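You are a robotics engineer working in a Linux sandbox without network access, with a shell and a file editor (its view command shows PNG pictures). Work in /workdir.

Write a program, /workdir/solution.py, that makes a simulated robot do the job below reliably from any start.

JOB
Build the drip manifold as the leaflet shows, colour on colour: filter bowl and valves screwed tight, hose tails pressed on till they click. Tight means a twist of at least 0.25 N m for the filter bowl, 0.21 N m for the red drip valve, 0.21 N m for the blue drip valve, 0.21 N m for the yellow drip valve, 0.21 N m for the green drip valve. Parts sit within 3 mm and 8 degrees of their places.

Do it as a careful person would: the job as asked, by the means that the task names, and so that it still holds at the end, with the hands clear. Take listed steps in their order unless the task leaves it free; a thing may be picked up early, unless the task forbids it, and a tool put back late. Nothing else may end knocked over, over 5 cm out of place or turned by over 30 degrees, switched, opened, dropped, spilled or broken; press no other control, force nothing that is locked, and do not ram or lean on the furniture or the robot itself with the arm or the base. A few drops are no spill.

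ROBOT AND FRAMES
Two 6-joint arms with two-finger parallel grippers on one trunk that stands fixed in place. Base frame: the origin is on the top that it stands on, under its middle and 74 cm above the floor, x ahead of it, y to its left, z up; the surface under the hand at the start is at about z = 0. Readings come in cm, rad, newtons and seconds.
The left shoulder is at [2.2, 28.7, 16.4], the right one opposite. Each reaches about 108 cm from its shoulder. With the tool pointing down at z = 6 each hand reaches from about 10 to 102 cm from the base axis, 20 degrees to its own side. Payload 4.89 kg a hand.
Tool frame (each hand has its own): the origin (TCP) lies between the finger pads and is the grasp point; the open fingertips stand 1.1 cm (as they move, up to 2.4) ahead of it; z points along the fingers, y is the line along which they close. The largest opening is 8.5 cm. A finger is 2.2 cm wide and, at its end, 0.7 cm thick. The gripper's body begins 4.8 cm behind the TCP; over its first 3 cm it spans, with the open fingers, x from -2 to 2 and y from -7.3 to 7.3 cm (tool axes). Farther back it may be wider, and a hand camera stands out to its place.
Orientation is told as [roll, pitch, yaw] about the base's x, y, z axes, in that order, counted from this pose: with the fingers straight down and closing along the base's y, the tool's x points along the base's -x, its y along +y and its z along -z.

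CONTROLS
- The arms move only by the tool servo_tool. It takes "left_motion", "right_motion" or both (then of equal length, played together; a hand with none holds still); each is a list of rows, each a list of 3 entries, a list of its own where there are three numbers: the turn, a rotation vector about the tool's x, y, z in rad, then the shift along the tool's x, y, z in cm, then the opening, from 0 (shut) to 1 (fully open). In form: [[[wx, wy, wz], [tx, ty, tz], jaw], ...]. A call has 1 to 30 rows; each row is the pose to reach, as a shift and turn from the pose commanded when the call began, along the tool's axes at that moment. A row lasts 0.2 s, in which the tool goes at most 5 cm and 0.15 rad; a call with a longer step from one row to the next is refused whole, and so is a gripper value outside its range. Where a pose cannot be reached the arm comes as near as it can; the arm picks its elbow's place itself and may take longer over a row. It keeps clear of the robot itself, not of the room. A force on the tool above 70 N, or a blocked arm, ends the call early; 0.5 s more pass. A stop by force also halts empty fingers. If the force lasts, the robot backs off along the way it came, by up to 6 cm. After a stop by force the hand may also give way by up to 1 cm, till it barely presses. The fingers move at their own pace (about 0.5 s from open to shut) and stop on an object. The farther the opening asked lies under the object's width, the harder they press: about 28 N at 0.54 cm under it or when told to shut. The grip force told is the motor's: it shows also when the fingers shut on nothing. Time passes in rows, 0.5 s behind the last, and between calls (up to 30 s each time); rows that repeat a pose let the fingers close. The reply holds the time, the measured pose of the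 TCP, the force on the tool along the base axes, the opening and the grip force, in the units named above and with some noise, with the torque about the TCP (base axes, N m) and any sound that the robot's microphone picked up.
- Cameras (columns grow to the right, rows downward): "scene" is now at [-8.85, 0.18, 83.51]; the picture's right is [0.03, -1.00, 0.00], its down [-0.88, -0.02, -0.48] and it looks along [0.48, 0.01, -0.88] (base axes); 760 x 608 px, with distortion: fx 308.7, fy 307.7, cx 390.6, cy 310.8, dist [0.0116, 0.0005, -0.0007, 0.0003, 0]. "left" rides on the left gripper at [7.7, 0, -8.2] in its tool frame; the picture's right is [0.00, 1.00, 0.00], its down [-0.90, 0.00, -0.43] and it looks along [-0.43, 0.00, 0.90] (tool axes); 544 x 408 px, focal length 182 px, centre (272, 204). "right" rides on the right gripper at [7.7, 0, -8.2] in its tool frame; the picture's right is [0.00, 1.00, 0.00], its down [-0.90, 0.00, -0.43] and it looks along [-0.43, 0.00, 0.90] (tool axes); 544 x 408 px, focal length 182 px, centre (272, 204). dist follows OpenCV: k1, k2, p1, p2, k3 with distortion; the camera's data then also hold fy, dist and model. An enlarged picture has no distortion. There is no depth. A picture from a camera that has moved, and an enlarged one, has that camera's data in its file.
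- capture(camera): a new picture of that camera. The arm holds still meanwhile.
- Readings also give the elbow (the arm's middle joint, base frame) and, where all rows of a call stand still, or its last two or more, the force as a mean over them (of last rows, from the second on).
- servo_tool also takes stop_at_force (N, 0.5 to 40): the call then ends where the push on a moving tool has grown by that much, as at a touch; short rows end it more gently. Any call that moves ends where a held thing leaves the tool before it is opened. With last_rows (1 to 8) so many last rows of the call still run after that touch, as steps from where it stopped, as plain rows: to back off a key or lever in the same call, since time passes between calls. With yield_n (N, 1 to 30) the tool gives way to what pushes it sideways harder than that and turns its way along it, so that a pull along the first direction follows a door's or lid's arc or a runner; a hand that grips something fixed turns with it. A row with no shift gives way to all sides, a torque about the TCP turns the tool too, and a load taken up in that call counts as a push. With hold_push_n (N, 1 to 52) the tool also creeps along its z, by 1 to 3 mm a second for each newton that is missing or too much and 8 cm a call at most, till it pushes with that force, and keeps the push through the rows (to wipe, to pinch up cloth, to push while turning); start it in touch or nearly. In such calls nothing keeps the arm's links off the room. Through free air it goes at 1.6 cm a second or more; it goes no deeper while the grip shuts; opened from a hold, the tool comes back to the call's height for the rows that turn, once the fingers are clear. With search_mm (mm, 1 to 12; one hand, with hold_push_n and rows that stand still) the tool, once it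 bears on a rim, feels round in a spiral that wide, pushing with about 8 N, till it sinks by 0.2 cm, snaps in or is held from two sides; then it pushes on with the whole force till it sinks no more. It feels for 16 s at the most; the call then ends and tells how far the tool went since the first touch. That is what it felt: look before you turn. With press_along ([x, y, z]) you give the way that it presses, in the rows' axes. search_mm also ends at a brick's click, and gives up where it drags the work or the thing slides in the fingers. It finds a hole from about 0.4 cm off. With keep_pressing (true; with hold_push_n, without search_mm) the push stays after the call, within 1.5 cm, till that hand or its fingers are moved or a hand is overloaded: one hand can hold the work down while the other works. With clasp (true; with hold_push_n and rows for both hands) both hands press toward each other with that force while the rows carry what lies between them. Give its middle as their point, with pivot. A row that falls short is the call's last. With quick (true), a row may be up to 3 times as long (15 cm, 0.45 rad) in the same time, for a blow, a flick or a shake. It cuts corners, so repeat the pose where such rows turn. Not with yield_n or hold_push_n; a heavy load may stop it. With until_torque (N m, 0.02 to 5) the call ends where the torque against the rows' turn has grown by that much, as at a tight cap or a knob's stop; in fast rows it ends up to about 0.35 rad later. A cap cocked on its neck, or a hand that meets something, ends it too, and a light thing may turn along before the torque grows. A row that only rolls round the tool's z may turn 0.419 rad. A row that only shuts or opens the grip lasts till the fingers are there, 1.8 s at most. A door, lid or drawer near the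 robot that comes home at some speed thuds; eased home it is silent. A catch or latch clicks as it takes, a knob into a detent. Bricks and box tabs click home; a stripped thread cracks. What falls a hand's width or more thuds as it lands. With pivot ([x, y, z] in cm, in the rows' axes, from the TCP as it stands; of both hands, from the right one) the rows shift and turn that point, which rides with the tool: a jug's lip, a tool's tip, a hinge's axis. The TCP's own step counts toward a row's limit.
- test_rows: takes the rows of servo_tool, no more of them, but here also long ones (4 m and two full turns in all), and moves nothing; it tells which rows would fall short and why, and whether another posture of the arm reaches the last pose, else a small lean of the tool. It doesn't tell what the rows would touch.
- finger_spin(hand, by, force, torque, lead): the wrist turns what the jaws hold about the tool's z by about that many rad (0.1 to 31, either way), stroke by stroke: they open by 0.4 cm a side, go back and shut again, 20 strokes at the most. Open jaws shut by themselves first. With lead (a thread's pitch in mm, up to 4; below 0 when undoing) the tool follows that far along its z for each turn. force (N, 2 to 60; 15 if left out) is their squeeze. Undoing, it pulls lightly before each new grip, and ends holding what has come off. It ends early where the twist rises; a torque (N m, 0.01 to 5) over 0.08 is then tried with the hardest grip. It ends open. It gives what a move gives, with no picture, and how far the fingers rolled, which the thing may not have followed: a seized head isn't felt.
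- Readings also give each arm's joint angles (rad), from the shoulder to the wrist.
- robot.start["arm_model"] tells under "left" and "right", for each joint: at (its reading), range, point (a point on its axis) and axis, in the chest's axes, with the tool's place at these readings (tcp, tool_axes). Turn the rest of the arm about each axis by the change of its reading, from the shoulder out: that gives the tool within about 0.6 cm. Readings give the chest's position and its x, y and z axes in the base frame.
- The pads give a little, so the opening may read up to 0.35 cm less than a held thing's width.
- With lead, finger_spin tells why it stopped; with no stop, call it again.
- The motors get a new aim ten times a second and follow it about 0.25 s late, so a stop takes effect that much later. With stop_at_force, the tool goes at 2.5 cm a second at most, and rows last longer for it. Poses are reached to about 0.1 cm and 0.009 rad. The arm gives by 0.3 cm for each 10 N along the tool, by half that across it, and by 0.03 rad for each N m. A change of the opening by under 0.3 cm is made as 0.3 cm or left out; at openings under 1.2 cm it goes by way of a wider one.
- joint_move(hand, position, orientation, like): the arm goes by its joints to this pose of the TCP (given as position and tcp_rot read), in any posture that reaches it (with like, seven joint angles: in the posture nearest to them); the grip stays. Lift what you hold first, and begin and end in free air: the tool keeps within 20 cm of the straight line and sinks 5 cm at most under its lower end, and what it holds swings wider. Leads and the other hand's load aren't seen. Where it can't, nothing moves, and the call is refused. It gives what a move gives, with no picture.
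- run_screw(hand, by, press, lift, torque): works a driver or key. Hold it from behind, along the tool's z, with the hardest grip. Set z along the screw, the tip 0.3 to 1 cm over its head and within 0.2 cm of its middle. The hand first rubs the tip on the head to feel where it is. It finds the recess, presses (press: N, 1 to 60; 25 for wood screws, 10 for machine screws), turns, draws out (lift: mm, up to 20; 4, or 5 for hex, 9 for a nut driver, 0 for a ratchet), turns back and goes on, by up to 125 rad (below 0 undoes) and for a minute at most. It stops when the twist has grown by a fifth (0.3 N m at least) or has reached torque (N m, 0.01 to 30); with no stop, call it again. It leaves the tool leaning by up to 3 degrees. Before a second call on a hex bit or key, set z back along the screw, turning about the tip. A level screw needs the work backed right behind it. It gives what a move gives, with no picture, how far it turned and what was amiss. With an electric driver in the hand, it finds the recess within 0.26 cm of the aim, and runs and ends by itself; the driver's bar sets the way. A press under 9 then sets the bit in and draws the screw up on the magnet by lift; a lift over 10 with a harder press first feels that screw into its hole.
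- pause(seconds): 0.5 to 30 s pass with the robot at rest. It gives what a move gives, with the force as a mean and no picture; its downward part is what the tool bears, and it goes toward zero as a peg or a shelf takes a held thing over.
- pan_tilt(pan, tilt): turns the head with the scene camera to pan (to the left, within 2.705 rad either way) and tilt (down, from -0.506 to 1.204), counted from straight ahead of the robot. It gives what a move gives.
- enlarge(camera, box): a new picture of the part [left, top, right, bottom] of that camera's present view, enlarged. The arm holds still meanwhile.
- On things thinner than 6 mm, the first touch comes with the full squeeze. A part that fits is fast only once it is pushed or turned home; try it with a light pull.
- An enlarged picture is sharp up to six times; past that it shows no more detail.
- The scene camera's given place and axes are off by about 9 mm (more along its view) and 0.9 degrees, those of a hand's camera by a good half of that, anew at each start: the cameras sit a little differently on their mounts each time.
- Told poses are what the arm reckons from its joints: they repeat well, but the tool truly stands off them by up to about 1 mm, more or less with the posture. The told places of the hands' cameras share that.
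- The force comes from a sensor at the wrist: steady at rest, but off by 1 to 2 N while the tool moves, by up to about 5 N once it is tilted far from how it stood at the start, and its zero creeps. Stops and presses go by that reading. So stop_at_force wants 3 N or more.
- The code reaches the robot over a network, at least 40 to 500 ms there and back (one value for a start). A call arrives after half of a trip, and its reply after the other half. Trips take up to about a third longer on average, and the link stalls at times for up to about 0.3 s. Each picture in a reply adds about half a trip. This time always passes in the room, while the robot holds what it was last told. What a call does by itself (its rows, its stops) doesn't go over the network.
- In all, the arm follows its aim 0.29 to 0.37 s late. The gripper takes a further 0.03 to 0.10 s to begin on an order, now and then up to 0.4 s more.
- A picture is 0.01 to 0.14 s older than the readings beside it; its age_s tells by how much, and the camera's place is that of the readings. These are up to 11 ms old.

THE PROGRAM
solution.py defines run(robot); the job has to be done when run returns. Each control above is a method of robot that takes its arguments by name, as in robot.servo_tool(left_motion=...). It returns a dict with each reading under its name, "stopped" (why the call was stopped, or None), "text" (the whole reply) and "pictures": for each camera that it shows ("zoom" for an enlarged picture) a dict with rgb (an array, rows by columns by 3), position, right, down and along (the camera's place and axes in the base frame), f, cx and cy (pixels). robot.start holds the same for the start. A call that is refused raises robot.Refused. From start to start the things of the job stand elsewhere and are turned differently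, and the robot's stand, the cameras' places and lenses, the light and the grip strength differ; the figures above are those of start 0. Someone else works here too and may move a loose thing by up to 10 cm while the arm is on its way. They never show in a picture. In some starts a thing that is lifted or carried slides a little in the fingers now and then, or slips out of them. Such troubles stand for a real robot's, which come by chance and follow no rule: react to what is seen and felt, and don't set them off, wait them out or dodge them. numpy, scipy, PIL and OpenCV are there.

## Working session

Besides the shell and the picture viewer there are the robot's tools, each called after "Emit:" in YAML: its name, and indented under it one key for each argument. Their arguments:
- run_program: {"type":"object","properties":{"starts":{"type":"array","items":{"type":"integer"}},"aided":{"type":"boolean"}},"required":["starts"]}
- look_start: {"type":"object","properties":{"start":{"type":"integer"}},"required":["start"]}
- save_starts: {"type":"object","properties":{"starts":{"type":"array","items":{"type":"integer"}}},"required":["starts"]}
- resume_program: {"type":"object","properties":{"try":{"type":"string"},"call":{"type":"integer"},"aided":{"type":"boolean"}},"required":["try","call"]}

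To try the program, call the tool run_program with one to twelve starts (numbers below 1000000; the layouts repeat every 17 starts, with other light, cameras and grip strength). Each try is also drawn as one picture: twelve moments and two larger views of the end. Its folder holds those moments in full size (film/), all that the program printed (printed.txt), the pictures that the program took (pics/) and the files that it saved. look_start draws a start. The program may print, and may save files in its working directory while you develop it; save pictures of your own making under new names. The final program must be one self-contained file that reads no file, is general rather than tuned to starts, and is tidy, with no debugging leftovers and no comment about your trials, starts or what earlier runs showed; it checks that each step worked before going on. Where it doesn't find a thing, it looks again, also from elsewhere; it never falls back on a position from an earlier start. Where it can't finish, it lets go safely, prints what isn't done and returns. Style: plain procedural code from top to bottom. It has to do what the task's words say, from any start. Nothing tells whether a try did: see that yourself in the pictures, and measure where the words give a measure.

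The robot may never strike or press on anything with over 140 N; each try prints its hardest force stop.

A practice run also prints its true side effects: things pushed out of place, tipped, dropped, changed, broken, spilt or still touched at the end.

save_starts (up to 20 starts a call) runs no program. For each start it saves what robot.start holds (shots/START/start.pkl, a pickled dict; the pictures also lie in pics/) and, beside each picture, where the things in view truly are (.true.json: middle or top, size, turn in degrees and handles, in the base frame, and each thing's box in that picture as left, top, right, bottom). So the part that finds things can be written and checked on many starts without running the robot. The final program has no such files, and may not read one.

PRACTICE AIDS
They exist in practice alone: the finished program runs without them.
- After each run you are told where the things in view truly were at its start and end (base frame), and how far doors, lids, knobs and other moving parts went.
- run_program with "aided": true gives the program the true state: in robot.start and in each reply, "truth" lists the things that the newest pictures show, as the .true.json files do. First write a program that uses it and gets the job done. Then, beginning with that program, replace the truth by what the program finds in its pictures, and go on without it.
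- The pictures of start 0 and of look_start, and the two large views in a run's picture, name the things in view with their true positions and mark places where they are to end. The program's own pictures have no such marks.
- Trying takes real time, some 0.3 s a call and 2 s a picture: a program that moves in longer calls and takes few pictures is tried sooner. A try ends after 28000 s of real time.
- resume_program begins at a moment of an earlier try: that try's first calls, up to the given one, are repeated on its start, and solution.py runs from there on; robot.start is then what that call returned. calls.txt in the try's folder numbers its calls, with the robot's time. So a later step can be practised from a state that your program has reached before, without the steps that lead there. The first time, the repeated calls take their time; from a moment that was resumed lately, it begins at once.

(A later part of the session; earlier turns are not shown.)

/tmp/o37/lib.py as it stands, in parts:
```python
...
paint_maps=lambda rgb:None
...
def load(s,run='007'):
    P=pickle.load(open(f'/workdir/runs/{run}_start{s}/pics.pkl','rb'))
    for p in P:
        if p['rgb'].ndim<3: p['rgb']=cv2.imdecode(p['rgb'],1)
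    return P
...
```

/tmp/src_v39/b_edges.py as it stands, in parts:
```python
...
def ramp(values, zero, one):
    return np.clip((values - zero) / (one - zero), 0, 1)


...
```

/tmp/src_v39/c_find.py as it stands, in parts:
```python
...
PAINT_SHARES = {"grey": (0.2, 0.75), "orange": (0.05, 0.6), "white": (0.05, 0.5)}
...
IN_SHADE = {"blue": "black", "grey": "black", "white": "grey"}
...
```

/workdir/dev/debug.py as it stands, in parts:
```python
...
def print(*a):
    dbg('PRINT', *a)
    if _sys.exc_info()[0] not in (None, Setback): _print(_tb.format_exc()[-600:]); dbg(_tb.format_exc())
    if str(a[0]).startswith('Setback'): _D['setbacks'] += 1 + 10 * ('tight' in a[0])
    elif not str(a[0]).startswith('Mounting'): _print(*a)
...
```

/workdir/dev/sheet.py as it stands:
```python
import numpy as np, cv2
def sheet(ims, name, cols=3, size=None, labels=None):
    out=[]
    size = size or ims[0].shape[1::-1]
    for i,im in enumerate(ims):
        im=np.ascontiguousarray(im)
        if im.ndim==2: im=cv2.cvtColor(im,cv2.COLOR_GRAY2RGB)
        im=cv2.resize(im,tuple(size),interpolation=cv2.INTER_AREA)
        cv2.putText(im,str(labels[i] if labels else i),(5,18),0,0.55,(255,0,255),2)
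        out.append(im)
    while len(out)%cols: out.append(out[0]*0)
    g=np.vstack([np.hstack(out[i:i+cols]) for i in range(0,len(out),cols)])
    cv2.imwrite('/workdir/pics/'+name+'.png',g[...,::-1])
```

```bash
cd /workdir; cat src/f_job.py
```

```text
# ---------------------------------------------------------------- looking round

SURVEY_Z = 32
SURVEYS = (((54, 51), (54, 31), (54, 10), (38, 10), (38, 31), (38, 51)),
           ((46, 60), (62, 58), (62, 40), (46, 40), (46, 20), (46, 0), (28, 0), (28, 22), (33, 40), (28, 60)))


def park():
    move(raised(tool_pose(), SURVEY_Z))
    move(upright_pose((38, 52 * SIDES[state.hand], SURVEY_Z), 0))


def use(hand):
    """Makes that hand the one at work; the other waits at its side of the table."""
    if hand != state.hand:
        park()
    state.hand = hand


def use_hand_for(place):
    """Takes the hand on that side, or the other if the first has found no room for this part."""
    hand, other = sorted(SIDES, reverse=bool(place[1] < (5 if state.hand == "left" else 18)))
    in_reach = np.linalg.norm(place[:2] - state.bases[other]) < ARM_REACH - 4
    use(other if in_reach and state.cramped.count(hand) > state.cramped.count(other) else hand)


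def view_from(place, z, box=WIDE):
    """A view with the TCP over the place, at that height if there is room."""
    pose = upright_pose(off_base(np.r_[np.clip(place[0], 22, 64), place[1], z], KEEP_OUT, ARM_REACH), 0)
    travel(raised(pose, clear_height([pose])) if z < SURVEY_Z else pose)
    command("pause", seconds=0.5)
    return look(box)


def survey(places):
    """Views of the whole table, each half by its own hand."""
    views = {}
    for hand in sorted(SIDES, key=lambda hand: hand != state.hand):
        use(hand)
        views[hand] = [view_from((x, y * SIDES[hand]), SURVEY_Z, NARROW) for x, y in places]
    return views


def calibrate_camera():
    """Finds how the hand's camera sits on its mount and how it shows colours, from three views of the board."""
    for z in (18, 21):
        centre, views = state.board["origin"], []
        move(upright_pose(centre + [3, 0, SURVEY_Z], 0))
        for yaw in np.array([-1.6, 0, 1.6]) * SIDES[state.hand]:
            move(upright_pose(centre + turn(yaw * UP) @ [3, 0, z], yaw))
            command("pause", seconds=0.5)
            views.append(look())
        board, fix, support = calibrate(detect_board(views[-1:], []) or state.board, views)
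        if support > 0.55:
            state.board, state.fixes[state.hand], state.gains[state.hand] = board, fix, white_balance(board, views)
            return
    raise Setback("the board is not clearly seen")


def take_stock(views):
    """Updates the loose parts that the views show, and looks in them for those that are lost."""
    for part in state.loose:
        showing = [view for view in views if in_picture(view, skin(part)).mean() > 0.9]
        if part["likeness"] and len(showing) > 1:
            anew = refined(part, showing)
            if anew["likeness"] > SURE:
                part.update(anew)
            elif anew["likeness"] < UNLIKE:
                part["likeness"] = 0
    lost, known = ([part for part in state.loose if bool(part["likeness"]) == sure] for sure in (False, True))
    scenery = scenery_of(state.board, state.leaflet) + [skin(part) for part in known]
    taken = known + fittings(state.board) + state.mirages
    found = detect_parts(views, [name_of(part) for part in lost], scenery, taken)
    for part in lost:
        index = next((i for i, one in enumerate(found) if name_of(one) == name_of(part)), None)
        if index is not None:
            part.update(found.pop(index))


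def get_bearings(places):
    """Finds the board, the leaflet, the parts and the free table."""
    views = survey(places)
    state.board = detect_board(sum(views.values(), []), [])
    if not state.board:
        raise Setback("the board is not in sight")
    for hand in reversed(list(views)):
        use(hand)
        calibrate_camera()
        for view in views[hand]:
            view.update(balanced(corrected(view, state.fixes[hand]), state.gains[hand]))
    views = sum(views.values(), [])
    state.leaflet = detect_leaflet(views)
    if not state.leaflet:
        raise Setback("the leaflet is not in sight")
    state.loose = [dict(solid(kind, colour, -50 * UP, np.eye(3)), likeness=0) for kind, colour, _ in steps()]
    take_stock(views)
    state.bare = bare_table(views)


def search(part, effort):
    """Looks for a lost part round its last place, and with more effort over the whole table."""
    if effort == 0 and part["origin"][2] > -10:
        use_hand_for(part["origin"])
        offsets = (10, -9, 0), (10, 9, 0), (-2, 9, 0), (-2, -9, 0)
        take_stock([view_from(part["origin"] + offset, 26) for offset in offsets])
    elif effort < 3:
        take_stock(sum(survey(SURVEYS[effort % 2 - 1]).values(), []))
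        state.mirages = []


def inspect(part):
    """Measures a part from close by; if in doubt, from more sides and with a fresh search."""
    place = middle(part)
    use_hand_for(place)
    views = [view_from(place + offset, place[2] + 11) for offset in ((2, -8, 0), (2, 8, 0))]
    best = refined(part, views, thorough=True)
    if best["likeness"] > SURE + 0.03 and can_rest(best):
        part.update(best)
    else:
        views += [view_from(place + offset, place[2] + 11) for offset in ((9, 1, 0), (-4, 1, 0))]
        best, part["likeness"] = refined(part, views, thorough=True), 0
    take_stock(views)
    if best["likeness"] > max(LIKELY, part["likeness"]) and can_rest(best):
        part.update(best)
    if part["kind"] == "valve":
        part["lever"] = lever_direction(part, views)


def locate(name):
    """A loose part of that name, measured from close by."""
    part = min((part for part in state.loose if name_of(part) == name), key=lambda part: part["likeness"])
    efforts = iter(range(6))
    for _ in range(6):
        if not part["likeness"]:
            search(part, next(efforts))
            continue
        expected = dict(part)
        inspect(part)
        if not part["likeness"]:
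            state.mirages.append(expected)
        elif np.linalg.norm(middle(part) - middle(expected)) < 3:
            return part
    raise Setback("it is nowhere to be seen")


def check_board(unfinished=()):
    """Measures the board's place anew, since work on it shifts it; unfinished parts hide some of it."""
    def edges_of(board, eye):
        return board_outline(dict(board, mounted=[*board["mounted"], *unfinished]), eye)

    command("pause", seconds=0.5)
    back, board = tool_pose(), state.board
    for _ in range(3):
        view = look(WIDE)
        board = fit(board, edges_of, [view], FLAT, (0.6, 0.4, 0.3, 0.2, 0.15, 0.15), board["origin"])
        if edge_support(view, *edges_of(board, view["eye"])) > 0.55:
            state.board = board
            return
        views = [view_from(state.board["origin"] + (6, aside, 0), SURVEY_Z) for aside in (-6, 6)]
        board = detect_board(views, state.board["mounted"]) or state.board
        back, state.board = compose(board, relative(state.board, back)), board
        travel(back)
    raise Setback("the board is not clearly seen")


def check_grip():
    """Measures how the part sits in the fingers; it may have slid or swivelled there."""
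    if state.held["kind"] in RINGS and reading("finger_gap") < 0.5:
        # It has flipped over and lies flat between the pads.
        ahead = 4.5 if state.held["kind"] == "seal" else 1.4
        state.held.update(origin=np.array([0, -0.18, ahead]), axes=turn([-np.pi / 2, 0, 0]))
        return
    pose, hinge = tool_pose(), np.eye(3)[0 if state.held["kind"] == "seal" else 1]
    part, pivot = compose(pose, state.held), backed(pose, -2 if state.held["kind"] in RINGS else -1.5)["origin"]
    view = look_at(skin(part), 1.2)
    view["free"] = view["whole"]
    reaches = (0.3, 0.2, 0.15, 0.1, 0.1)
    tight, loose = np.r_[0.3, 0.03, 0.08, 0.01 + 0.02 * hinge], np.r_[1, 0.03, 1, 0.01 + 0.2 * hinge]
    if part["kind"] in RINGS:
        tight = loose = [0.3, 0.05, 0.08 if part["kind"] == "seal" else 1, 0.2, 0.1, 0.01]
    best = rated(fit(part, outline, [view], tight, reaches, pivot, pose["axes"]), [view])
    shifts = grid(span(-1.2, 1.2, 0.15), [0], span(-1.5, 1.5, 0.15) * loose[2]) @ pose["axes"].T
    needed = best["likeness"] + 0.1
    for tilt in np.linspace(-0.75, 0.75, 11) if best["likeness"] < 0.75 else ():
        slid = moved(part, 0, tilt * pose["axes"] @ hinge, pivot)
        slid = moved(slid, shifts[shift_scores(view, slid, shifts).argmax()])
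        slid = rated(fit(slid, outline, [view], loose, reaches, pivot, pose["axes"]), [view])
        if slid["likeness"] > max(needed, best["likeness"]):
            best = slid
    state.held = relative(pose, best)


# ---------------------------------------------------------------- handling

# For each kind of part, the height of its bottom as it meets its place, as it rests there, and once home.
HEIGHTS = {"screen": (7.64, 6.2, 6.2), "seal": (11.6, 6.2, 6.2), "bowl": (7.64, 7.2, 6.6),
           "washer": (7.88, 6.24, 6.24), "valve": (7.88, 7.1, 6.6), "tail": (12.4, 10.8, 10.6)}
# The twist that is aimed at in tightening, and the least that counts when the fingers slip sooner.
TWISTS = {"bowl": (0.48, 0.36), "valve": (0.38, 0.29)}


def steps():
    """Kind, colour and place on the board of each part, in the leaflet's order."""
    order = [("screen", "white", HEAD), ("seal", "orange", HEAD), ("bowl", "black", HEAD)]
    order += [("washer", "orange", port) for port in PORTS]
    order += [(kind, colour, port) for kind in ("valve", "tail") for colour, port in zip(state.board["colours"], PORTS)]
    return [(kind, colour, (*place[:2], HEIGHTS[kind][2])) for kind, colour, place in order]


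def place_of(step, z):
    return to_world(state.board, (*step[2][:2], z))


def reach_round(part, ways):
    """Brings the open fingers round the part, with a last look on the way; returns the grasp."""
    grasp = plan_grasp(part, ways)
    pose, width, gap = grasp["pose"], grasp["width"], grasp["gap"]
    travel(backed(pose, HOVER), gap)
    command("pause", seconds=0.5)
    view = look_at(skin(part), 1.5)
    anew = fit(part, outline, [view], [0.4, 0.4, 0.03, 1e-3, 1e-3, 1e-3], (0.4, 0.3, 0.2, 0.15, 0.1), middle(part))
    if likeness(view, anew) < UNLIKE:
        part["likeness"] = 0
        raise Setback("it is no longer where it was")
    pose = moved(pose, middle(anew) - middle(part))
    part.update(anew)
    move(backed(pose, HOVER - 2))
    touched = move(backed(pose, 1), guard=6)
    if not touched:
        settle(backed(pose, 1))
        touched = move(pose, guard=4, step=0.2)
    if touched:
        # The fingertips swing forward as they close, so they need that much room.
        move(backed(tool_pose(), tip_ahead(width) - tip_ahead(gap) + (0 if part["kind"] in RINGS else 0.1)))
    return dict(grasp, short=np.linalg.norm(tool_pose()["origin"] - pose["origin"]))


def ease_off(seal):
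    """Lifts the seal half off its peg, which leaves no room for a finger inside it.

    The ring folds up under the least squeeze, so the fingers close only till they feel it.
    Returns False if the fingers find that it lies flat on something instead.
    """
    if reach_round(seal, rim_grasps)["short"] > 0.4:
        move(backed(tool_pose(), HOVER))
        return False
    for gap in 2 * SHAPES["seal"]["radius"] - 0.04 * np.arange(1, 9):
        set_gap(gap + 0.4)
        set_gap(gap)
        if reading("finger_force") > 0.55:
            break
    lifted, heights = backed(tool_pose(), 1), height_map(without=seal)
    way = min(np.outer((1, -1), lifted["axes"][:, 0]),
              key=lambda way: max(3, heights[near(seal["origin"] + 3 * way, 3)].max()))
    state.tried.append(lifted["axes"])
    follow([lifted, lifted, moved(lifted, 1.1 * way), moved(lifted, 2.2 * way)])
    seal.update(moved(seal, 1.2 * way))
    let_go(7)
    return True


def pick(part):
    """Grips the part and lifts it clear."""
    grasp = reach_round(part, wall_grasps if part["kind"] == "seal" else grasps)
    state.tried.append(grasp["pose"]["axes"])
    if grasp["short"] > (0.8 if part["kind"] in RINGS else max(grasp["depth"], 0.3)):
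        state.bumps += [to_world(tool_pose(), box_points(tip, 0.3)) for tip in finger_boxes(reading("finger_gap"))[::5]]
        raise Setback("something is in the way of the fingers")
    if abs(set_gap(0) - grasp["width"]) > 0.45:
        set_gap(grasp["gap"])
        raise Setback("the fingers missed it")
    state.loose = [other for other in state.loose if other is not part]
    state.held = relative(tool_pose(), solid(*name_of(part), part["origin"], part["axes"]))
    aside = middle(state.held)[1]
    state.held = moved(state.held, np.array([0, np.sign(aside) * SEAL_WALL * (part["kind"] == "seal") - aside, 0]))
    move(moved(tool_pose(), 3 * UP), step=0.8)
    if heights_of([leaflet_points(state.leaflet)])[cells(skin(part))].any():
        move(backed(tool_pose(), 7), step=1)
    state.tried, state.bumps = [], []


def let_go(distance):
    """Opens the fingers a little and draws them back."""
    set_gap(reading("finger_gap") + 0.9)
    move(backed(tool_pose(), distance), step=2)


def set_down():
    """Leaves the held part on a free spot of the table."""
    state.placed = False
    check_grip()
    pose = plan_set_down()
    travel(moved(pose, 4 * UP))
    if not move(moved(pose, UP), guard=4):
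        move(moved(pose, -UP), guard=4, step=0.2)
    state.loose.append(dict(compose(tool_pose(), state.held), likeness=LIKELY))
    let_go(7)


def held_slant():
    return angle_between(state.held["axes"][:, 2], -UP)


def fetch(name):
    """Takes a part so that it points along the fingers; one that lies is stood up first."""
    for _ in range(6):
        part = locate(name)
        on_peg = name[0] == "seal" and part["origin"][2] > 1.3 and angle_between(part["axes"][:, 2], UP) < 0.15
        if on_peg and ease_off(part):
            continue
        pick(part)
        if held_slant() < END_ON:
            return
        set_down()
    raise Setback("it cannot be taken the right way up")


def held_height():
    return compose(tool_pose(), state.held)["origin"][2]


def lower_onto(step, axes):
    """Lowers the held part from above its place; returns whether it is ready to be let go."""
    kind, (entry, rest, _) = step[0], HEIGHTS[step[0]]
    above = pose_holding(place_of(step, entry + 0.6), axes)
    if move(above, guard=5):
        return False
    settle(above)
    if kind == "seal":
        # The finger inside the ring has no room beside the screen, so the ring slides down by itself.
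        return True
    if not move(pose_holding(place_of(step, rest - 0.9), axes), guard=4, step=0.15):
        return False
    slack = 0.9 if kind == "washer" else 0.25
    if held_height() > rest + slack:
        servo(still_rows(3, 0), hold_push_n=6, search_mm=4, press_along=[float(v) for v in -above["axes"][2]])
    return held_height() < rest + 1.4 * slack


def put_on(step):
    """Carries the held part to its place, lowers it and lets go of it."""
    kind, (entry, rest, _) = step[0], HEIGHTS[step[0]]
    hover = entry + {"seal": 3, "bowl": 7}.get(kind, 5)
    for _ in range(3):
        axes = plan_placing(place_of(step, entry if kind == "seal" else rest))
        travel(pose_holding(place_of(step, hover), axes))
        state.placed = True
        check_board()
        check_grip()
        if held_slant() > END_ON + 0.1 or abs(reading("finger_gap") - GRIPS[kind][0]) > 0.45:
            raise Setback("it has shifted in the fingers")
        state.tried.append(axes)
        move(pose_holding(place_of(step, hover - 1.5), axes))
        if lower_onto(step, axes):
            let_go(4 if kind == "seal" else 8)
            return
        move(moved(tool_pose(), (hover - held_height()) * UP), step=1)
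    raise Setback("it does not go onto its place")


def seat_ring(step, ring):
    """Brings down a ring that is stuck on the thread.

    If it hangs askew, one finger pushes its low side in and wipes that upward. Then both fingertips push it home.
    """
    (inner, _), outer = SHAPES[step[0]]["profile"][0], SHAPES[step[0]]["radius"]
    low, wide, narrow = unit(ring["axes"][:, 2] * (1, 1, 0)), 2 * outer + 1.6, 2 * inner + 0.3
    below = place_of(step, step[2][2] - 0.3 + tip_ahead(wide))
    poses = [upright_pose(below, np.arctan2(low[1], low[0]) + yaw) for yaw in YAWS]
    pose = plan_on_board(below, poses, [40 * (pose["axes"][:, 0] @ low) ** 2 for pose in poses], wide)
    travel(backed(pose, 7), wide)
    if angle_between(ring["axes"][:, 2], UP) > 0.3 and not move(pose, guard=4):
        inward = -0.98 * np.sign(pose["axes"][:, 1] @ low) * pose["axes"][:, 1]
        corners = [moved(pose, shift) for shift in (0, inward, inward + 1.8 * UP, 2.8 * UP)]
        follow([one for a, b in zip(corners, corners[1:]) for one in line(a, b, 0.2)], guard=12)
    pose = dict(pose, origin=place_of(step, step[2][2] + 0.5 + tip_ahead(narrow)))
    move(backed(pose, 2.5))
    set_gap(narrow)
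    move(pose, guard=6, step=0.2)
    let_go(8)


def seen_on_place(step, height):
    """The part as it shows on its place: level at about that height or, if it is a ring, askew."""
    check_board([(*step[:2], HEAD + height * UP)] if step[0] == "bowl" else [])
    place, radius = place_of(step, height), SHAPES[step[0]]["radius"]
    beside = [one for one in fittings(state.board) if np.linalg.norm(one["origin"][:2] - place[:2]) < 1]
    level = dict(solid(*step[:2], place, np.eye(3)), beside=beside)
    guesses = [(moved(level, rise * UP), [0.02, 0.02, 1, 0.02, 0.02, 1e-3]) for rise in (0, 0.6, 1.3)]
    for way in circle(1, 0, 8) if step[0] in RINGS else ():
        askew = moved(level, UP + 0.15 * radius * way, 0.4 * np.cross(UP, way), place)
        guesses.append((askew, [0.2, 0.2, 0.3 if step[0] == "seal" else 0.03, 0.1, 0.1, 1e-3]))
    views = [look_at(skin(level) + 0.6 * UP, 2)]
    for aside in (-7, 7) if step[0] == "seal" else ():
        travel(upright_pose(place + (0, aside, 11), 0))
        command("pause", seconds=0.5)
        views.append(look_at(skin(level) + 0.6 * UP, 2))
    fits = [rated(fit(guess, outline, views, freedom, (0.4, 0.3, 0.2, 0.15, 0.1), guess["origin"]), views)
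            for guess, freedom in guesses]
    return max(fits, key=lambda part: part["likeness"] - 0.05 * (part["origin"][2] > height + 0.5))


def height_on_place(step, expected):
    """The height at which the part sits on its place; one that sits badly counts as loose again."""
    ring = step[0] in RINGS
    for count in range(4 if ring else 2):
        if count and ring:
            seat_ring(step, part)
        elif count:
            travel(upright_pose(place_of(step, tool_pose()["origin"][2]), heading(tool_pose())))
        part = seen_on_place(step, expected)
        shows = part["likeness"] > 0.45
        if shows and part["origin"][2] < HEIGHTS[step[0]][1] + 0.35:
            return part["origin"][2]
    if not (ring and shows):
        state.placed = False
        state.loose.append(dict(part, beside=[], likeness=part["likeness"] * shows))
    raise Setback("it does not sit on its place")


def regrip(goal, width):
    """Lets go of a screwed part, winds the wrist back by half a turn and grips again.

    Returns what the sensor reads for no twist at all.
    """
    set_gap(width + 0.8)
    pose = tool_pose()
    twist = attitude(pose)[1]
    back = np.pi if twist + np.pi < MAX_TWIST else 0
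    rolls = [dict(pose, axes=pose["axes"] @ turn(-angle * UP)) for angle in np.arange(1, 9) * np.pi / 8 if back]
    follow(rolls + [upright_pose(goal, heading(pose) + twist + back)] * 3)
    no_twist = reading("torque")[2]
    if set_gap(0) < width - 0.45:
        raise Setback("the fingers missed it")
    return no_twist


def room_to_turn():
    return attitude(tool_pose())[1] + MAX_TWIST


def stroke():
    """Turns the gripped part clockwise by up to half a turn; returns whether it resisted."""
    count = int(np.clip(room_to_turn() * 12 / np.pi, 1, 12))
    rows = [row(k * np.pi / 12 * UP, (0, 0, 0), 0) for k in range(1, count + 1)]
    return "torque" in (servo(rows, hold_push_n=5, until_torque=0.1)["stopped"] or "")


def tighten(aim, no_twist):
    """Turns on in small steps, pressing the board to the table; returns the greatest twist felt at rest."""
    twist = 0
    for count in range(14):
        if twist > aim or room_to_turn() < -0.05 or (count > 3 and twist < 0.1):
            break
        servo([row(angle * UP, (0, 0, 0), 0) for angle in (0, 0.03, 0.06)], hold_push_n=10)
        twist = max(twist, reading("torque")[2] - no_twist)
    return twist


def screw_tight(step):
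    """Screws the part down in half turns till it resists, and tightens it."""
    (width, height), (aim, least), pose = GRIPS[step[0]], TWISTS[step[0]], tool_pose()
    goal = place_of(step, step[2][2] + height + tip_ahead(width) - 0.6)
    pose = upright_pose(goal, heading(pose) + attitude(pose)[1])
    move(backed(pose, 6), width + 0.8)
    if move(pose, guard=6):
        raise Setback("something is in the way of the fingers")
    for _ in range(11):
        no_twist = regrip(goal, width)
        if stroke() and tighten(aim, no_twist) > least:
            let_go(8)
            return
    raise Setback("it does not get tight")


def press_home(step):
    """Presses on the top of the hose tail with shut fingers till it clicks."""
    pose = tool_pose()
    top = place_of(step, HEIGHTS["tail"][1] + SHAPES["tail"]["height"] + tip_ahead(0))
    pose = upright_pose(top, heading(pose) + attitude(pose)[1])
    move(backed(pose, 3))
    set_gap(0)
    for push in (36, 50):
        move(backed(pose, 1))
        settle(backed(pose, 1))
        if move(backed(pose, -0.8), guard=4, step=0.25):
            servo(still_rows(8, 0), hold_push_n=push)
        move(backed(pose, 5))
        if "snap" in state.sounds or "click" in state.sounds:
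            set_gap(FULL_GAP)
            return
    raise Setback("it does not click")


def mount(step):
    """Fetches one part, puts it on and fastens it, with a look at it after each."""
    kind, (_, rest, home) = step[0], HEIGHTS[step[0]]
    if state.held:
        set_down()
    if not state.placed:
        fetch(step[:2])
        state.sounds = ""
        put_on(step)
    height = height_on_place(step, rest)
    if rest != home:
        fasten = press_home if kind == "tail" else screw_tight
        fasten(step)
        height = height_on_place(step, home)
    if height > home + 0.35:
        raise Setback("it sits too high")
    state.board["mounted"].append(step)


def back_off():
    """After a setback: notes a dropped part as lost and takes the fingers out of the way."""
    command("pause", seconds=1)
    if state.held and fingers_empty():
        if not state.placed:
            below = tool_pose()["origin"] * (1, 1, 0)
            state.loose.append(dict(solid(*name_of(state.held), below, np.eye(3)), likeness=0))
        state.held = None
    if not state.held:
        let_go(float(np.clip(clear_height([tool_pose()]) - tool_pose()["origin"][2], 0, HOVER)))


def attempt(task, argument, tries):
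    """Runs a task till it works out, at most that many times; returns whether it did.

    A refused call and a picture that shows too little to compute with count as setbacks too.
    """
    for count in range(tries):
        try:
            if count:
                back_off()
            task(argument)
            return True
        except (Setback, state.robot.Refused, ValueError, cv2.error) as setback:
            print(f"Setback: {setback}")
    return False


def withdraw(_):
    """Puts down whatever is still held and takes the hand away."""
    back_off()
    if state.held:
        set_down()
    park()


def run(robot):
    begin(robot)
    for hand in SIDES:
        use(hand)
    if not any(attempt(get_bearings, places, 1) for places in SURVEYS * 2):
        attempt(withdraw, None, 2)
        print("Not done: the whole manifold, since the board or the leaflet was not found.")
        return
    for step in steps():
        print(f"Mounting the {step[1]} {step[0]}.")
        state.tried, state.bumps, state.cramped, state.placed = [], [], [], False
        if not attempt(mount, step, 7):
            break
    attempt(withdraw, None, 3)
    missing = [f"{colour} {kind}" for kind, colour, _ in steps()[len(state.board["mounted"]):]]
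    print(f"Not done: {', '.join(missing)}." if missing else "The manifold is built.")
```

```bash
cd /workdir/dev; cat > t54.py <<'E'
from lib import *
R=pickle.load(open('/tmp/pix.pkl','rb'))
def maps(rgb): return {k:v[:,0]/255 for k,v in paint_maps(np.float32(rgb)[:,None]).items()}
def like(r,f):
    M=f(r['rgb'],r['g']); res=r['edge']; det={}
    for paint in set(r['paints'])&set(M):
        c=r['paints']==paint; w=r['w'][c]
        s=np.maximum(M[paint][c],M[IN_SHADE.get(paint,paint)][c]/3)
        det[str(paint)]=sh=(s@w+0.15)/(w.sum()+0.2)
        res*=float(ramp(sh,*PAINT_SHARES.get(paint,(0.05,0.4))))
    return res,det
def half(g,p=0.5): m=np.exp(np.log(g).mean()); return m*(g/m)**p
def both(rgb,g,which):
    A=maps(rgb*g); B=maps(rgb*half(g,0))
    return {k:np.maximum(A[k],B[k]) if k in which else A[k] for k in A}
VAR={'none':lambda c,g:maps(c),'full':lambda c,g:maps(c*g),'bright':lambda c,g:maps(c*half(g,0)),'half':lambda c,g:maps(c*half(g)),
 'neutral-both':lambda c,g:both(c,g,('grey','white','black')),}
def bluish(c,g,t):
    A=maps(c*g); h,s,v=cv2.split(cv2.cvtColor(np.float32(c*g)[:,None],cv2.COLOR_RGB2HSV)); h,s,v=h[:,0],s[:,0],v[:,0]
    b=ramp(h,185,205)*ramp(h,300,270)
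    pale=ramp(s-t*b,0.3,0.18)*(1-A['table'])
    A['grey']=pale*ramp(v,55,85); A['white']=pale*ramp(v,120,180); return A
VAR['bluish.08']=lambda c,g:bluish(c,g,.08); VAR['bluish.12']=lambda c,g:bluish(c,g,.12)
VAR['half+bl.06']=lambda c,g:bluish(c,half(g),.06)
if __name__=='__main__':
  for name,f in VAR.items():
    print('==',name)
    for kind in ('survey','inspect','last','place'):
        L=[]
        for row in R:
            if row[0]==kind:
                ls=sorted((like(r,f) for r in row[4]),key=lambda x:x[0])[-2:]
                L.append((np.mean([l[0] for l in ls]),row[1],row[2]))
        L.sort(); v=np.array([l[0] for l in L])
        print(' ',kind,len(L),np.percentile(v,[1,5,50]).round(2),[(round(float(a),2),b[1][0]+b[0][:2],c[1]) for a,b,c in L[:6]])
E
time python t54.py
```

```text
== none
  survey 540 [0.58 0.73 0.91] [(0.32, 'wsc', 328), (0.35, 'wsc', 309), (0.44, 'wsc', 310), (0.45, 'rva', 331), (0.46, 'wsc', 315), (0.55, 'yva', 319)]
  inspect 455 [0.54 0.76 0.88] [(0.36, 'bta', '162'), (0.42, 'yta', '162'), (0.53, 'rta', '162'), (0.53, 'gva', '142'), (0.54, 'bva', '148'), (0.54, 'yta', '160')]
  last 455 [0.54 0.72 0.87] [(0.0, 'yva', '177'), (0.31, 'bta', '162'), (0.41, 'yta', '162'), (0.47, 'rta', '162'), (0.49, 'bta', '179'), (0.59, 'bta', '155')]
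  place 1105 [0.77 0.81 0.88] [(0.65, 'ose', '129'), (0.68, 'ose', '108'), (0.68, 'ose', '137'), (0.72, 'ose', '146'), (0.72, 'ose', '150'), (0.73, 'ose', '140')]
== full
  survey 540 [0.59 0.75 0.91] [(0.53, 'wsc', 309), (0.53, 'wsc', 328), (0.54, 'wsc', 315), (0.57, 'yva', 319), (0.58, 'wsc', 310), (0.59, 'rva', 328)]
  inspect 455 [0.74 0.8  0.88] [(0.53, 'gva', '142'), (0.67, 'gva', '164'), (0.71, 'bta', '162'), (0.72, 'bva', '164'), (0.74, 'gta', '157'), (0.74, 'bta', '160')]
  last 455 [0.7  0.8  0.87] [(0.0, 'yva', '177'), (0.57, 'bta', '155'), (0.66, 'bta', '179'), (0.67, 'bta', '138'), (0.68, 'bta', '157'), (0.71, 'bta', '162')]
  place 1105 [0.76 0.8  0.88] [(0.28, 'gva', 334), (0.3, 'gva', 334), (0.65, 'ose', '129'), (0.68, 'ose', '108'), (0.68, 'ose', '137'), (0.72, 'ose', '146')]
== bright
  survey 540 [0.56 0.72 0.9 ] [(0.45, 'rva', 331), (0.46, 'wsc', 309), (0.47, 'wsc', 315), (0.51, 'wsc', 310), (0.52, 'rva', 309), (0.52, 'wsc', 328)]
  inspect 455 [0.54 0.74 0.88] [(0.35, 'bta', '162'), (0.43, 'yta', '162'), (0.53, 'rta', '162'), (0.53, 'gva', '142'), (0.54, 'bva', '148'), (0.54, 'yta', '160')]
  last 455 [0.59 0.71 0.87] [(0.0, 'yva', '177'), (0.29, 'bta', '162'), (0.42, 'yta', '162'), (0.5, 'rta', '162'), (0.57, 'bta', '155'), (0.6, 'bta', '179')]
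  place 1105 [0.77 0.8  0.88] [(0.65, 'ose', '129'), (0.68, 'ose', '108'), (0.68, 'ose', '137'), (0.72, 'ose', '146'), (0.72, 'ose', '150'), (0.73, 'ose', '140')]
== half
  survey 540 [0.64 0.75 0.91] [(0.52, 'wsc', 315), (0.53, 'wsc', 309), (0.53, 'wsc', 328), (0.58, 'wsc', 310), (0.63, 'gva', 329), (0.63, 'rva', 328)]
  inspect 455 [0.74 0.79 0.88] [(0.53, 'gva', '142'), (0.68, 'bta', '162'), (0.7, 'gva', '164'), (0.7, 'bva', '164'), (0.74, 'gta', '157'), (0.74, 'bta', '160')]
  last 455 [0.67 0.8  0.87] [(0.0, 'yva', '177'), (0.57, 'bta', '155'), (0.63, 'bta', '179'), (0.63, 'bta', '162'), (0.64, 'bta', '138'), (0.69, 'bta', '157')]
  place 1105 [0.76 0.8  0.88] [(0.65, 'ose', '129'), (0.68, 'ose', '108'), (0.68, 'ose', '137'), (0.72, 'ose', '146'), (0.72, 'ose', '150'), (0.73, 'ose', '140')]
== neutral-both
  survey 540 [0.6  0.75 0.91] [(0.53, 'wsc', 309), (0.54, 'wsc', 328), (0.54, 'wsc', 315), (0.57, 'yva', 319), (0.58, 'wsc', 310), (0.59, 'rva', 328)]
  inspect 455 [0.74 0.8  0.88] [(0.53, 'gva', '142'), (0.67, 'gva', '164'), (0.71, 'bta', '162'), (0.72, 'bva', '164'), (0.74, 'gta', '157'), (0.74, 'bta', '160')]
  last 455 [0.7  0.8  0.88] [(0.0, 'yva', '177'), (0.57, 'bta', '155'), (0.66, 'bta', '179'), (0.67, 'bta', '138'), (0.68, 'bta', '157'), (0.71, 'bta', '162')]
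  place 1105 [0.77 0.81 0.88] [(0.65, 'ose', '129'), (0.68, 'ose', '108'), (0.68, 'ose', '137'), (0.72, 'ose', '146'), (0.72, 'ose', '150'), (0.73, 'ose', '140')]
== bluish.08
  survey 540 [0.6  0.75 0.91] [(0.53, 'wsc', 309), (0.53, 'wsc', 328), (0.54, 'wsc', 315), (0.57, 'yva', 319), (0.58, 'wsc', 310), (0.59, 'rva', 328)]
  inspect 455 [0.74 0.8  0.88] [(0.53, 'gva', '142'), (0.67, 'gva', '164'), (0.71, 'bta', '162'), (0.72, 'bva', '164'), (0.74, 'gta', '157'), (0.74, 'bta', '160')]
  last 455 [0.7  0.8  0.87] [(0.0, 'yva', '177'), (0.57, 'bta', '155'), (0.66, 'bta', '179'), (0.67, 'bta', '138'), (0.68, 'bta', '157'), (0.71, 'bta', '162')]
  place 1105 [0.76 0.8  0.88] [(0.65, 'ose', '129'), (0.67, 'gva', 334), (0.68, 'ose', '108'), (0.68, 'ose', '137'), (0.72, 'ose', '146'), (0.72, 'ose', '150')]
== bluish.12
  survey 540 [0.6  0.75 0.91] [(0.53, 'wsc', 309), (0.53, 'wsc', 328), (0.54, 'wsc', 315), (0.57, 'yva', 319), (0.58, 'wsc', 310), (0.59, 'rva', 328)]
  inspect 455 [0.74 0.8  0.88] [(0.53, 'gva', '142'), (0.67, 'gva', '164'), (0.71, 'bta', '162'), (0.72, 'bva', '164'), (0.74, 'gta', '157'), (0.74, 'bta', '160')]
  last 455 [0.7  0.8  0.87] [(0.0, 'yva', '177'), (0.57, 'bta', '155'), (0.66, 'bta', '179'), (0.67, 'bta', '138'), (0.68, 'bta', '157'), (0.71, 'bta', '162')]
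  place 1105 [0.76 0.8  0.88] [(0.65, 'ose', '129'), (0.67, 'gva', 334), (0.68, 'ose', '108'), (0.68, 'ose', '137'), (0.72, 'ose', '146'), (0.72, 'ose', '150')]
== half+bl.06
  survey 540 [0.64 0.75 0.91] [(0.52, 'wsc', 315), (0.53, 'wsc', 309), (0.53, 'wsc', 328), (0.58, 'wsc', 310), (0.63, 'gva', 329), (0.63, 'rva', 328)]
  inspect 455 [0.74 0.79 0.88] [(0.53, 'gva', '142'), (0.68, 'bta', '162'), (0.7, 'gva', '164'), (0.7, 'bva', '164'), (0.74, 'gta', '157'), (0.74, 'bta', '160')]
  last 455 [0.67 0.8  0.87] [(0.0, 'yva', '177'), (0.57, 'bta', '155'), (0.63, 'bta', '179'), (0.63, 'bta', '162'), (0.64, 'bta', '138'), (0.69, 'bta', '157')]
  place 1105 [0.76 0.8  0.88] [(0.65, 'ose', '129'), (0.68, 'ose', '108'), (0.68, 'ose', '137'), (0.72, 'ose', '146'), (0.72, 'ose', '150'), (0.73, 'ose', '140')]
real	0m16.469s
user	0m15.939s
sys	0m0.103s
```

```bash
cd /workdir/dev; cat > t55.py <<'E'
from t54 import *
for name in ('full','half','half+bl.06'):
    f=VAR[name]; print('==',name)
    for kind in ('survey','inspect','last','place'):
        D={}
        for row in R:
            if row[0]==kind:
                ls=sorted(((*like(r,f),r['edge']) for r in row[4]),key=lambda x:x[0])[-2:]
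                for p in ls[-1][1]: D.setdefault(p,[]).append((round(float(np.mean([l[1].get(p,1) for l in ls])),2),row[1][1][0]+row[1][0][:2],row[2][1]))
                if name=='half' and np.mean([l[0] for l in ls])<0.64: print('   LOW',kind,row[1],row[2],[(round(l[2],2),{a:round(float(b),2) for a,b in l[1].items()}) for l in ls],row[4][0]['g'].round(2))
        for p,v in sorted(D.items()): print(' ',kind,p,sorted(v,key=lambda x:x[0])[:3])
E
time python t55.py
```

```text
== full
  survey black [(0.37, 'rva', 309), (0.37, 'yva', 310), (0.4, 'rva', 324)]
  survey blue [(0.43, 'bta', 325), (0.48, 'bta', 317), (0.5, 'bta', 308)]
  survey green [(0.44, 'gva', 310), (0.48, 'gva', 313), (0.5, 'gva', 330)]
  survey grey [(0.75, 'gva', 311), (0.75, 'gva', 319), (0.75, 'rva', 322)]
  survey orange [(0.73, 'owa', 334), (0.77, 'ose', 316), (0.79, 'owa', 308)]
  survey red [(0.49, 'rva', 328), (0.5, 'rva', 314), (0.51, 'rva', 321)]
  survey white [(0.58, 'wsc', 310), (0.58, 'wsc', 328), (0.62, 'wsc', 315)]
  survey yellow [(0.47, 'yva', 316), (0.58, 'yva', 319), (0.59, 'yta', 310)]
  inspect black [(0.53, 'gva', '164'), (0.59, 'rva', '137'), (0.59, 'gva', '157')]
  inspect blue [(0.5, 'bta', '157'), (0.53, 'bta', '179'), (0.54, 'bta', '152')]
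  inspect green [(0.47, 'gva', '164'), (0.53, 'gva', '156'), (0.6, 'gva', '142')]
  inspect grey [(0.71, 'bva', '151'), (0.72, 'bta', '142'), (0.73, 'bva', '156')]
  inspect orange [(0.7, 'owa', '164'), (0.85, 'owa', '179'), (0.88, 'ose', '164')]
  inspect red [(0.6, 'rva', '177'), (0.61, 'rta', '155'), (0.61, 'rta', '157')]
  inspect white [(0.6, 'wsc', '155'), (0.66, 'wsc', '175'), (0.67, 'wsc', '158')]
  inspect yellow [(0.7, 'yva', '149'), (0.73, 'yva', '157'), (0.74, 'yta', '164')]
  last black [(0.03, 'yva', '177'), (0.53, 'gva', '155'), (0.54, 'bbo', '162')]
  last blue [(0.31, 'bta', '155'), (0.33, 'bta', '157'), (0.34, 'bta', '162')]
  last green [(0.74, 'gta', '156'), (0.75, 'gta', '177'), (0.76, 'gva', '148')]
  last grey [(0.08, 'yva', '177'), (0.71, 'bva', '136'), (0.74, 'gva', '162')]
  last orange [(0.96, 'owa', '150'), (0.96, 'ose', '155'), (0.96, 'owa', '158')]
  last red [(0.58, 'rta', '149'), (0.61, 'rva', '172'), (0.63, 'rva', '155')]
  last white [(0.63, 'wsc', '142'), (0.65, 'wsc', '151'), (0.66, 'wsc', '151')]
  last yellow [(0.25, 'yva', '177'), (0.74, 'yva', '142'), (0.75, 'yva', '148')]
  place black [(0.3, 'gva', 334), (0.37, 'gva', 334), (0.47, 'gva', '160')]
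  place blue [(0.89, 'bva', '155'), (0.91, 'bta', '155'), (0.91, 'bva', '172')]
  place green [(0.86, 'gva', 334), (0.87, 'gva', '174'), (0.89, 'gva', '152')]
  place grey [(0.41, 'gva', 334), (0.43, 'gva', 334), (0.86, 'rva', '112')]
  place orange [(0.78, 'owa', '164'), (0.81, 'owa', '179'), (0.84, 'owa', '150')]
  place red [(0.93, 'rta', '144'), (0.94, 'rta', '142'), (0.94, 'rta', '144')]
  place white [(0.85, 'wsc', '142'), (0.86, 'wsc', '150'), (0.86, 'wsc', '157')]
  place yellow [(0.78, 'yta', '156'), (0.83, 'yta', '156'), (0.84, 'yva', '172')]
== half
   LOW survey ('screen', 'white') ('037', 309) [(0.51, {'white': 0.57}), (0.54, {'white': 0.5})] [1.05 1.2  1.45]
   LOW survey ('screen', 'white') ('037', 310) [(0.48, {'white': 0.6}), (0.68, {'white': 0.51})] [1.03 1.21 1.45]
   LOW survey ('screen', 'white') ('037', 315) [(0.5, {'white': 0.4}), (0.65, {'white': 0.79})] [1.11 1.21 1.42]
   LOW survey ('screen', 'white') ('039', 328) [(0.49, {'white': 0.42}), (0.65, {'white': 0.71})] [1.35 1.45 1.45]
   LOW survey ('valve', 'red') ('039', 328) [(0.54, {'black': 0.43, 'red': 0.29, 'grey': 0.92}), (0.9, {'black': 0.77, 'red': 0.81, 'grey': 0.98})] [1.35 1.45 1.45]
   LOW survey ('valve', 'green') ('039', 329) [(0.54, {'black': 0.7, 'grey': 0.97, 'green': 0.56}), (0.72, {'black': 0.67, 'grey': 0.89, 'green': 0.9})] [1.13 1.24 1.41]
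  survey black [(0.37, 'rva', 324), (0.37, 'bbo', 345), (0.38, 'rva', 309)]
  survey blue [(0.39, 'bta', 325), (0.47, 'bta', 308), (0.5, 'bta', 324)]
  survey green [(0.45, 'gva', 330), (0.52, 'gta', 334), (0.55, 'gva', 318)]
  survey grey [(0.75, 'gva', 311), (0.75, 'yva', 312), (0.75, 'bta', 313)]
  survey orange [(0.73, 'owa', 334), (0.79, 'owa', 308), (0.87, 'owa', 326)]
  survey red [(0.46, 'rva', 314), (0.54, 'rta', 323), (0.55, 'rva', 328)]
  survey white [(0.53, 'wsc', 309), (0.56, 'wsc', 310), (0.57, 'wsc', 328)]
  survey yellow [(0.59, 'yva', 316), (0.63, 'yta', 310), (0.63, 'yta', 328)]
   LOW inspect ('valve', 'green') ('032', '142') [(0.5, {'black': 0.71, 'grey': 0.95, 'green': 0.53}), (0.57, {'black': 0.77, 'grey': 0.84, 'green': 0.58})] [0.86 0.94 0.97]
  inspect black [(0.52, 'gva', '164'), (0.59, 'rva', '137'), (0.6, 'gva', '157')]
  inspect blue [(0.48, 'bta', '150'), (0.5, 'bta', '179'), (0.51, 'bta', '152')]
  inspect green [(0.46, 'gva', '164'), (0.51, 'gva', '156'), (0.56, 'gva', '142')]
  inspect grey [(0.71, 'bva', '151'), (0.71, 'rva', '158'), (0.72, 'bta', '142')]
  inspect orange [(0.83, 'owa', '164'), (0.9, 'owa', '179'), (0.94, 'ose', '164')]
  inspect red [(0.61, 'rva', '177'), (0.65, 'rta', '155'), (0.66, 'rta', '157')]
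  inspect white [(0.6, 'wsc', '155'), (0.62, 'wsc', '175'), (0.63, 'wsc', '158')]
  inspect yellow [(0.74, 'yta', '164'), (0.79, 'yva', '157'), (0.79, 'yta', '175')]
   LOW last ('tail', 'blue') ('036', '155') [(0.78, {'blue': 0.31, 'grey': 0.95})] [1.04 1.08 1.07]
   LOW last ('tail', 'blue') ('036', '162') [(0.84, {'blue': 0.31, 'grey': 0.78})] [0.99 1.14 1.25]
   LOW last ('valve', 'yellow') ('036', '177') [(0.0, {'black': 0.03, 'yellow': 0.25, 'grey': 0.08})] [1.03 1.08 1.17]
   LOW last ('tail', 'blue') ('036', '179') [(0.8, {'blue': 0.32, 'grey': 0.85})] [0.76 0.81 0.84]
  last black [(0.03, 'yva', '177'), (0.5, 'bbo', '162'), (0.52, 'rva', '146')]
  last blue [(0.31, 'bta', '155'), (0.31, 'bta', '162'), (0.32, 'bta', '179')]
  last green [(0.66, 'gva', '160'), (0.69, 'gta', '160'), (0.7, 'gta', '156')]
  last grey [(0.08, 'yva', '177'), (0.71, 'bva', '136'), (0.75, 'gva', '162')]
  last orange [(0.96, 'ose', '155'), (0.96, 'ose', '172'), (0.96, 'ose', '174')]
  last red [(0.65, 'rva', '172'), (0.66, 'rva', '155'), (0.68, 'rta', '149')]
  last white [(0.64, 'wsc', '142'), (0.66, 'wsc', '149'), (0.66, 'wsc', '151')]
  last yellow [(0.25, 'yva', '177'), (0.87, 'yta', '175'), (0.88, 'yva', '160')]
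  place black [(0.34, 'gva', 334), (0.4, 'gva', 334), (0.47, 'gva', '160')]
  place blue [(0.89, 'bva', '155'), (0.89, 'bva', '172'), (0.91, 'bta', '155')]
  place green [(0.87, 'gva', '174'), (0.87, 'gva', 334), (0.88, 'gva', '157')]
  place grey [(0.76, 'gva', 334), (0.78, 'gva', 334), (0.88, 'rta', '151')]
  place orange [(0.82, 'owa', '179'), (0.85, 'ose', '115'), (0.85, 'owa', '117')]
  place red [(0.94, 'rta', '144'), (0.95, 'rta', '112'), (0.95, 'rta', '142')]
  place white [(0.86, 'wsc', '142'), (0.86, 'wsc', '157'), (0.87, 'wsc', '150')]
  place yellow [(0.84, 'yta', '156'), (0.88, 'yta', '156'), (0.91, 'yva', '156')]
== half+bl.06
  survey black [(0.37, 'rva', 324), (0.37, 'bbo', 345), (0.38, 'rva', 309)]
  survey blue [(0.39, 'bta', 325), (0.47, 'bta', 308), (0.5, 'bta', 324)]
  survey green [(0.45, 'gva', 330), (0.52, 'gta', 334), (0.55, 'gva', 318)]
  survey grey [(0.75, 'gva', 311), (0.75, 'yva', 312), (0.75, 'gva', 319)]
  survey orange [(0.73, 'owa', 334), (0.79, 'owa', 308), (0.87, 'owa', 326)]
  survey red [(0.46, 'rva', 314), (0.54, 'rta', 323), (0.55, 'rva', 328)]
  survey white [(0.53, 'wsc', 309), (0.56, 'wsc', 310), (0.57, 'wsc', 328)]
  survey yellow [(0.59, 'yva', 316), (0.63, 'yta', 310), (0.63, 'yta', 328)]
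  inspect black [(0.52, 'gva', '164'), (0.59, 'rva', '137'), (0.6, 'gva', '157')]
  inspect blue [(0.48, 'bta', '150'), (0.5, 'bta', '179'), (0.51, 'bta', '152')]
  inspect green [(0.46, 'gva', '164'), (0.51, 'gva', '156'), (0.56, 'gva', '142')]
  inspect grey [(0.71, 'bva', '151'), (0.71, 'rva', '158'), (0.72, 'bta', '142')]
  inspect orange [(0.83, 'owa', '164'), (0.9, 'owa', '179'), (0.94, 'ose', '164')]
  inspect red [(0.61, 'rva', '177'), (0.65, 'rta', '155'), (0.66, 'rta', '157')]
  inspect white [(0.6, 'wsc', '155'), (0.62, 'wsc', '175'), (0.63, 'wsc', '158')]
  inspect yellow [(0.74, 'yta', '164'), (0.79, 'yva', '157'), (0.79, 'yta', '175')]
  last black [(0.03, 'yva', '177'), (0.5, 'bbo', '162'), (0.52, 'rva', '146')]
  last blue [(0.31, 'bta', '155'), (0.31, 'bta', '162'), (0.32, 'bta', '179')]
  last green [(0.66, 'gva', '160'), (0.69, 'gta', '160'), (0.7, 'gta', '156')]
  last grey [(0.08, 'yva', '177'), (0.71, 'bva', '136'), (0.75, 'gva', '162')]
  last orange [(0.96, 'ose', '155'), (0.96, 'ose', '172'), (0.96, 'ose', '174')]
  last red [(0.65, 'rva', '172'), (0.66, 'rva', '155'), (0.68, 'rta', '149')]
  last white [(0.64, 'wsc', '142'), (0.66, 'wsc', '149'), (0.66, 'wsc', '151')]
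  last yellow [(0.25, 'yva', '177'), (0.87, 'yta', '175'), (0.88, 'yva', '160')]
  place black [(0.34, 'gva', 334), (0.4, 'gva', 334), (0.47, 'gva', '160')]
  place blue [(0.89, 'bva', '155'), (0.89, 'bva', '172'), (0.91, 'bta', '155')]
  place green [(0.87, 'gva', '174'), (0.87, 'gva', 334), (0.88, 'gva', '157')]
  place grey [(0.88, 'rta', '151'), (0.89, 'rva', '131'), (0.89, 'rva', '152')]
  place orange [(0.82, 'owa', '179'), (0.85, 'ose', '115'), (0.85, 'owa', '117')]
  place red [(0.94, 'rta', '144'), (0.95, 'rta', '112'), (0.95, 'rta', '142')]
  place white [(0.86, 'wsc', '142'), (0.86, 'wsc', '157'), (0.87, 'wsc', '150')]
  place yellow [(0.84, 'yta', '156'), (0.88, 'yta', '156'), (0.91, 'yva', '156')]
real	0m6.004s
user	0m5.924s
sys	0m0.075s
```

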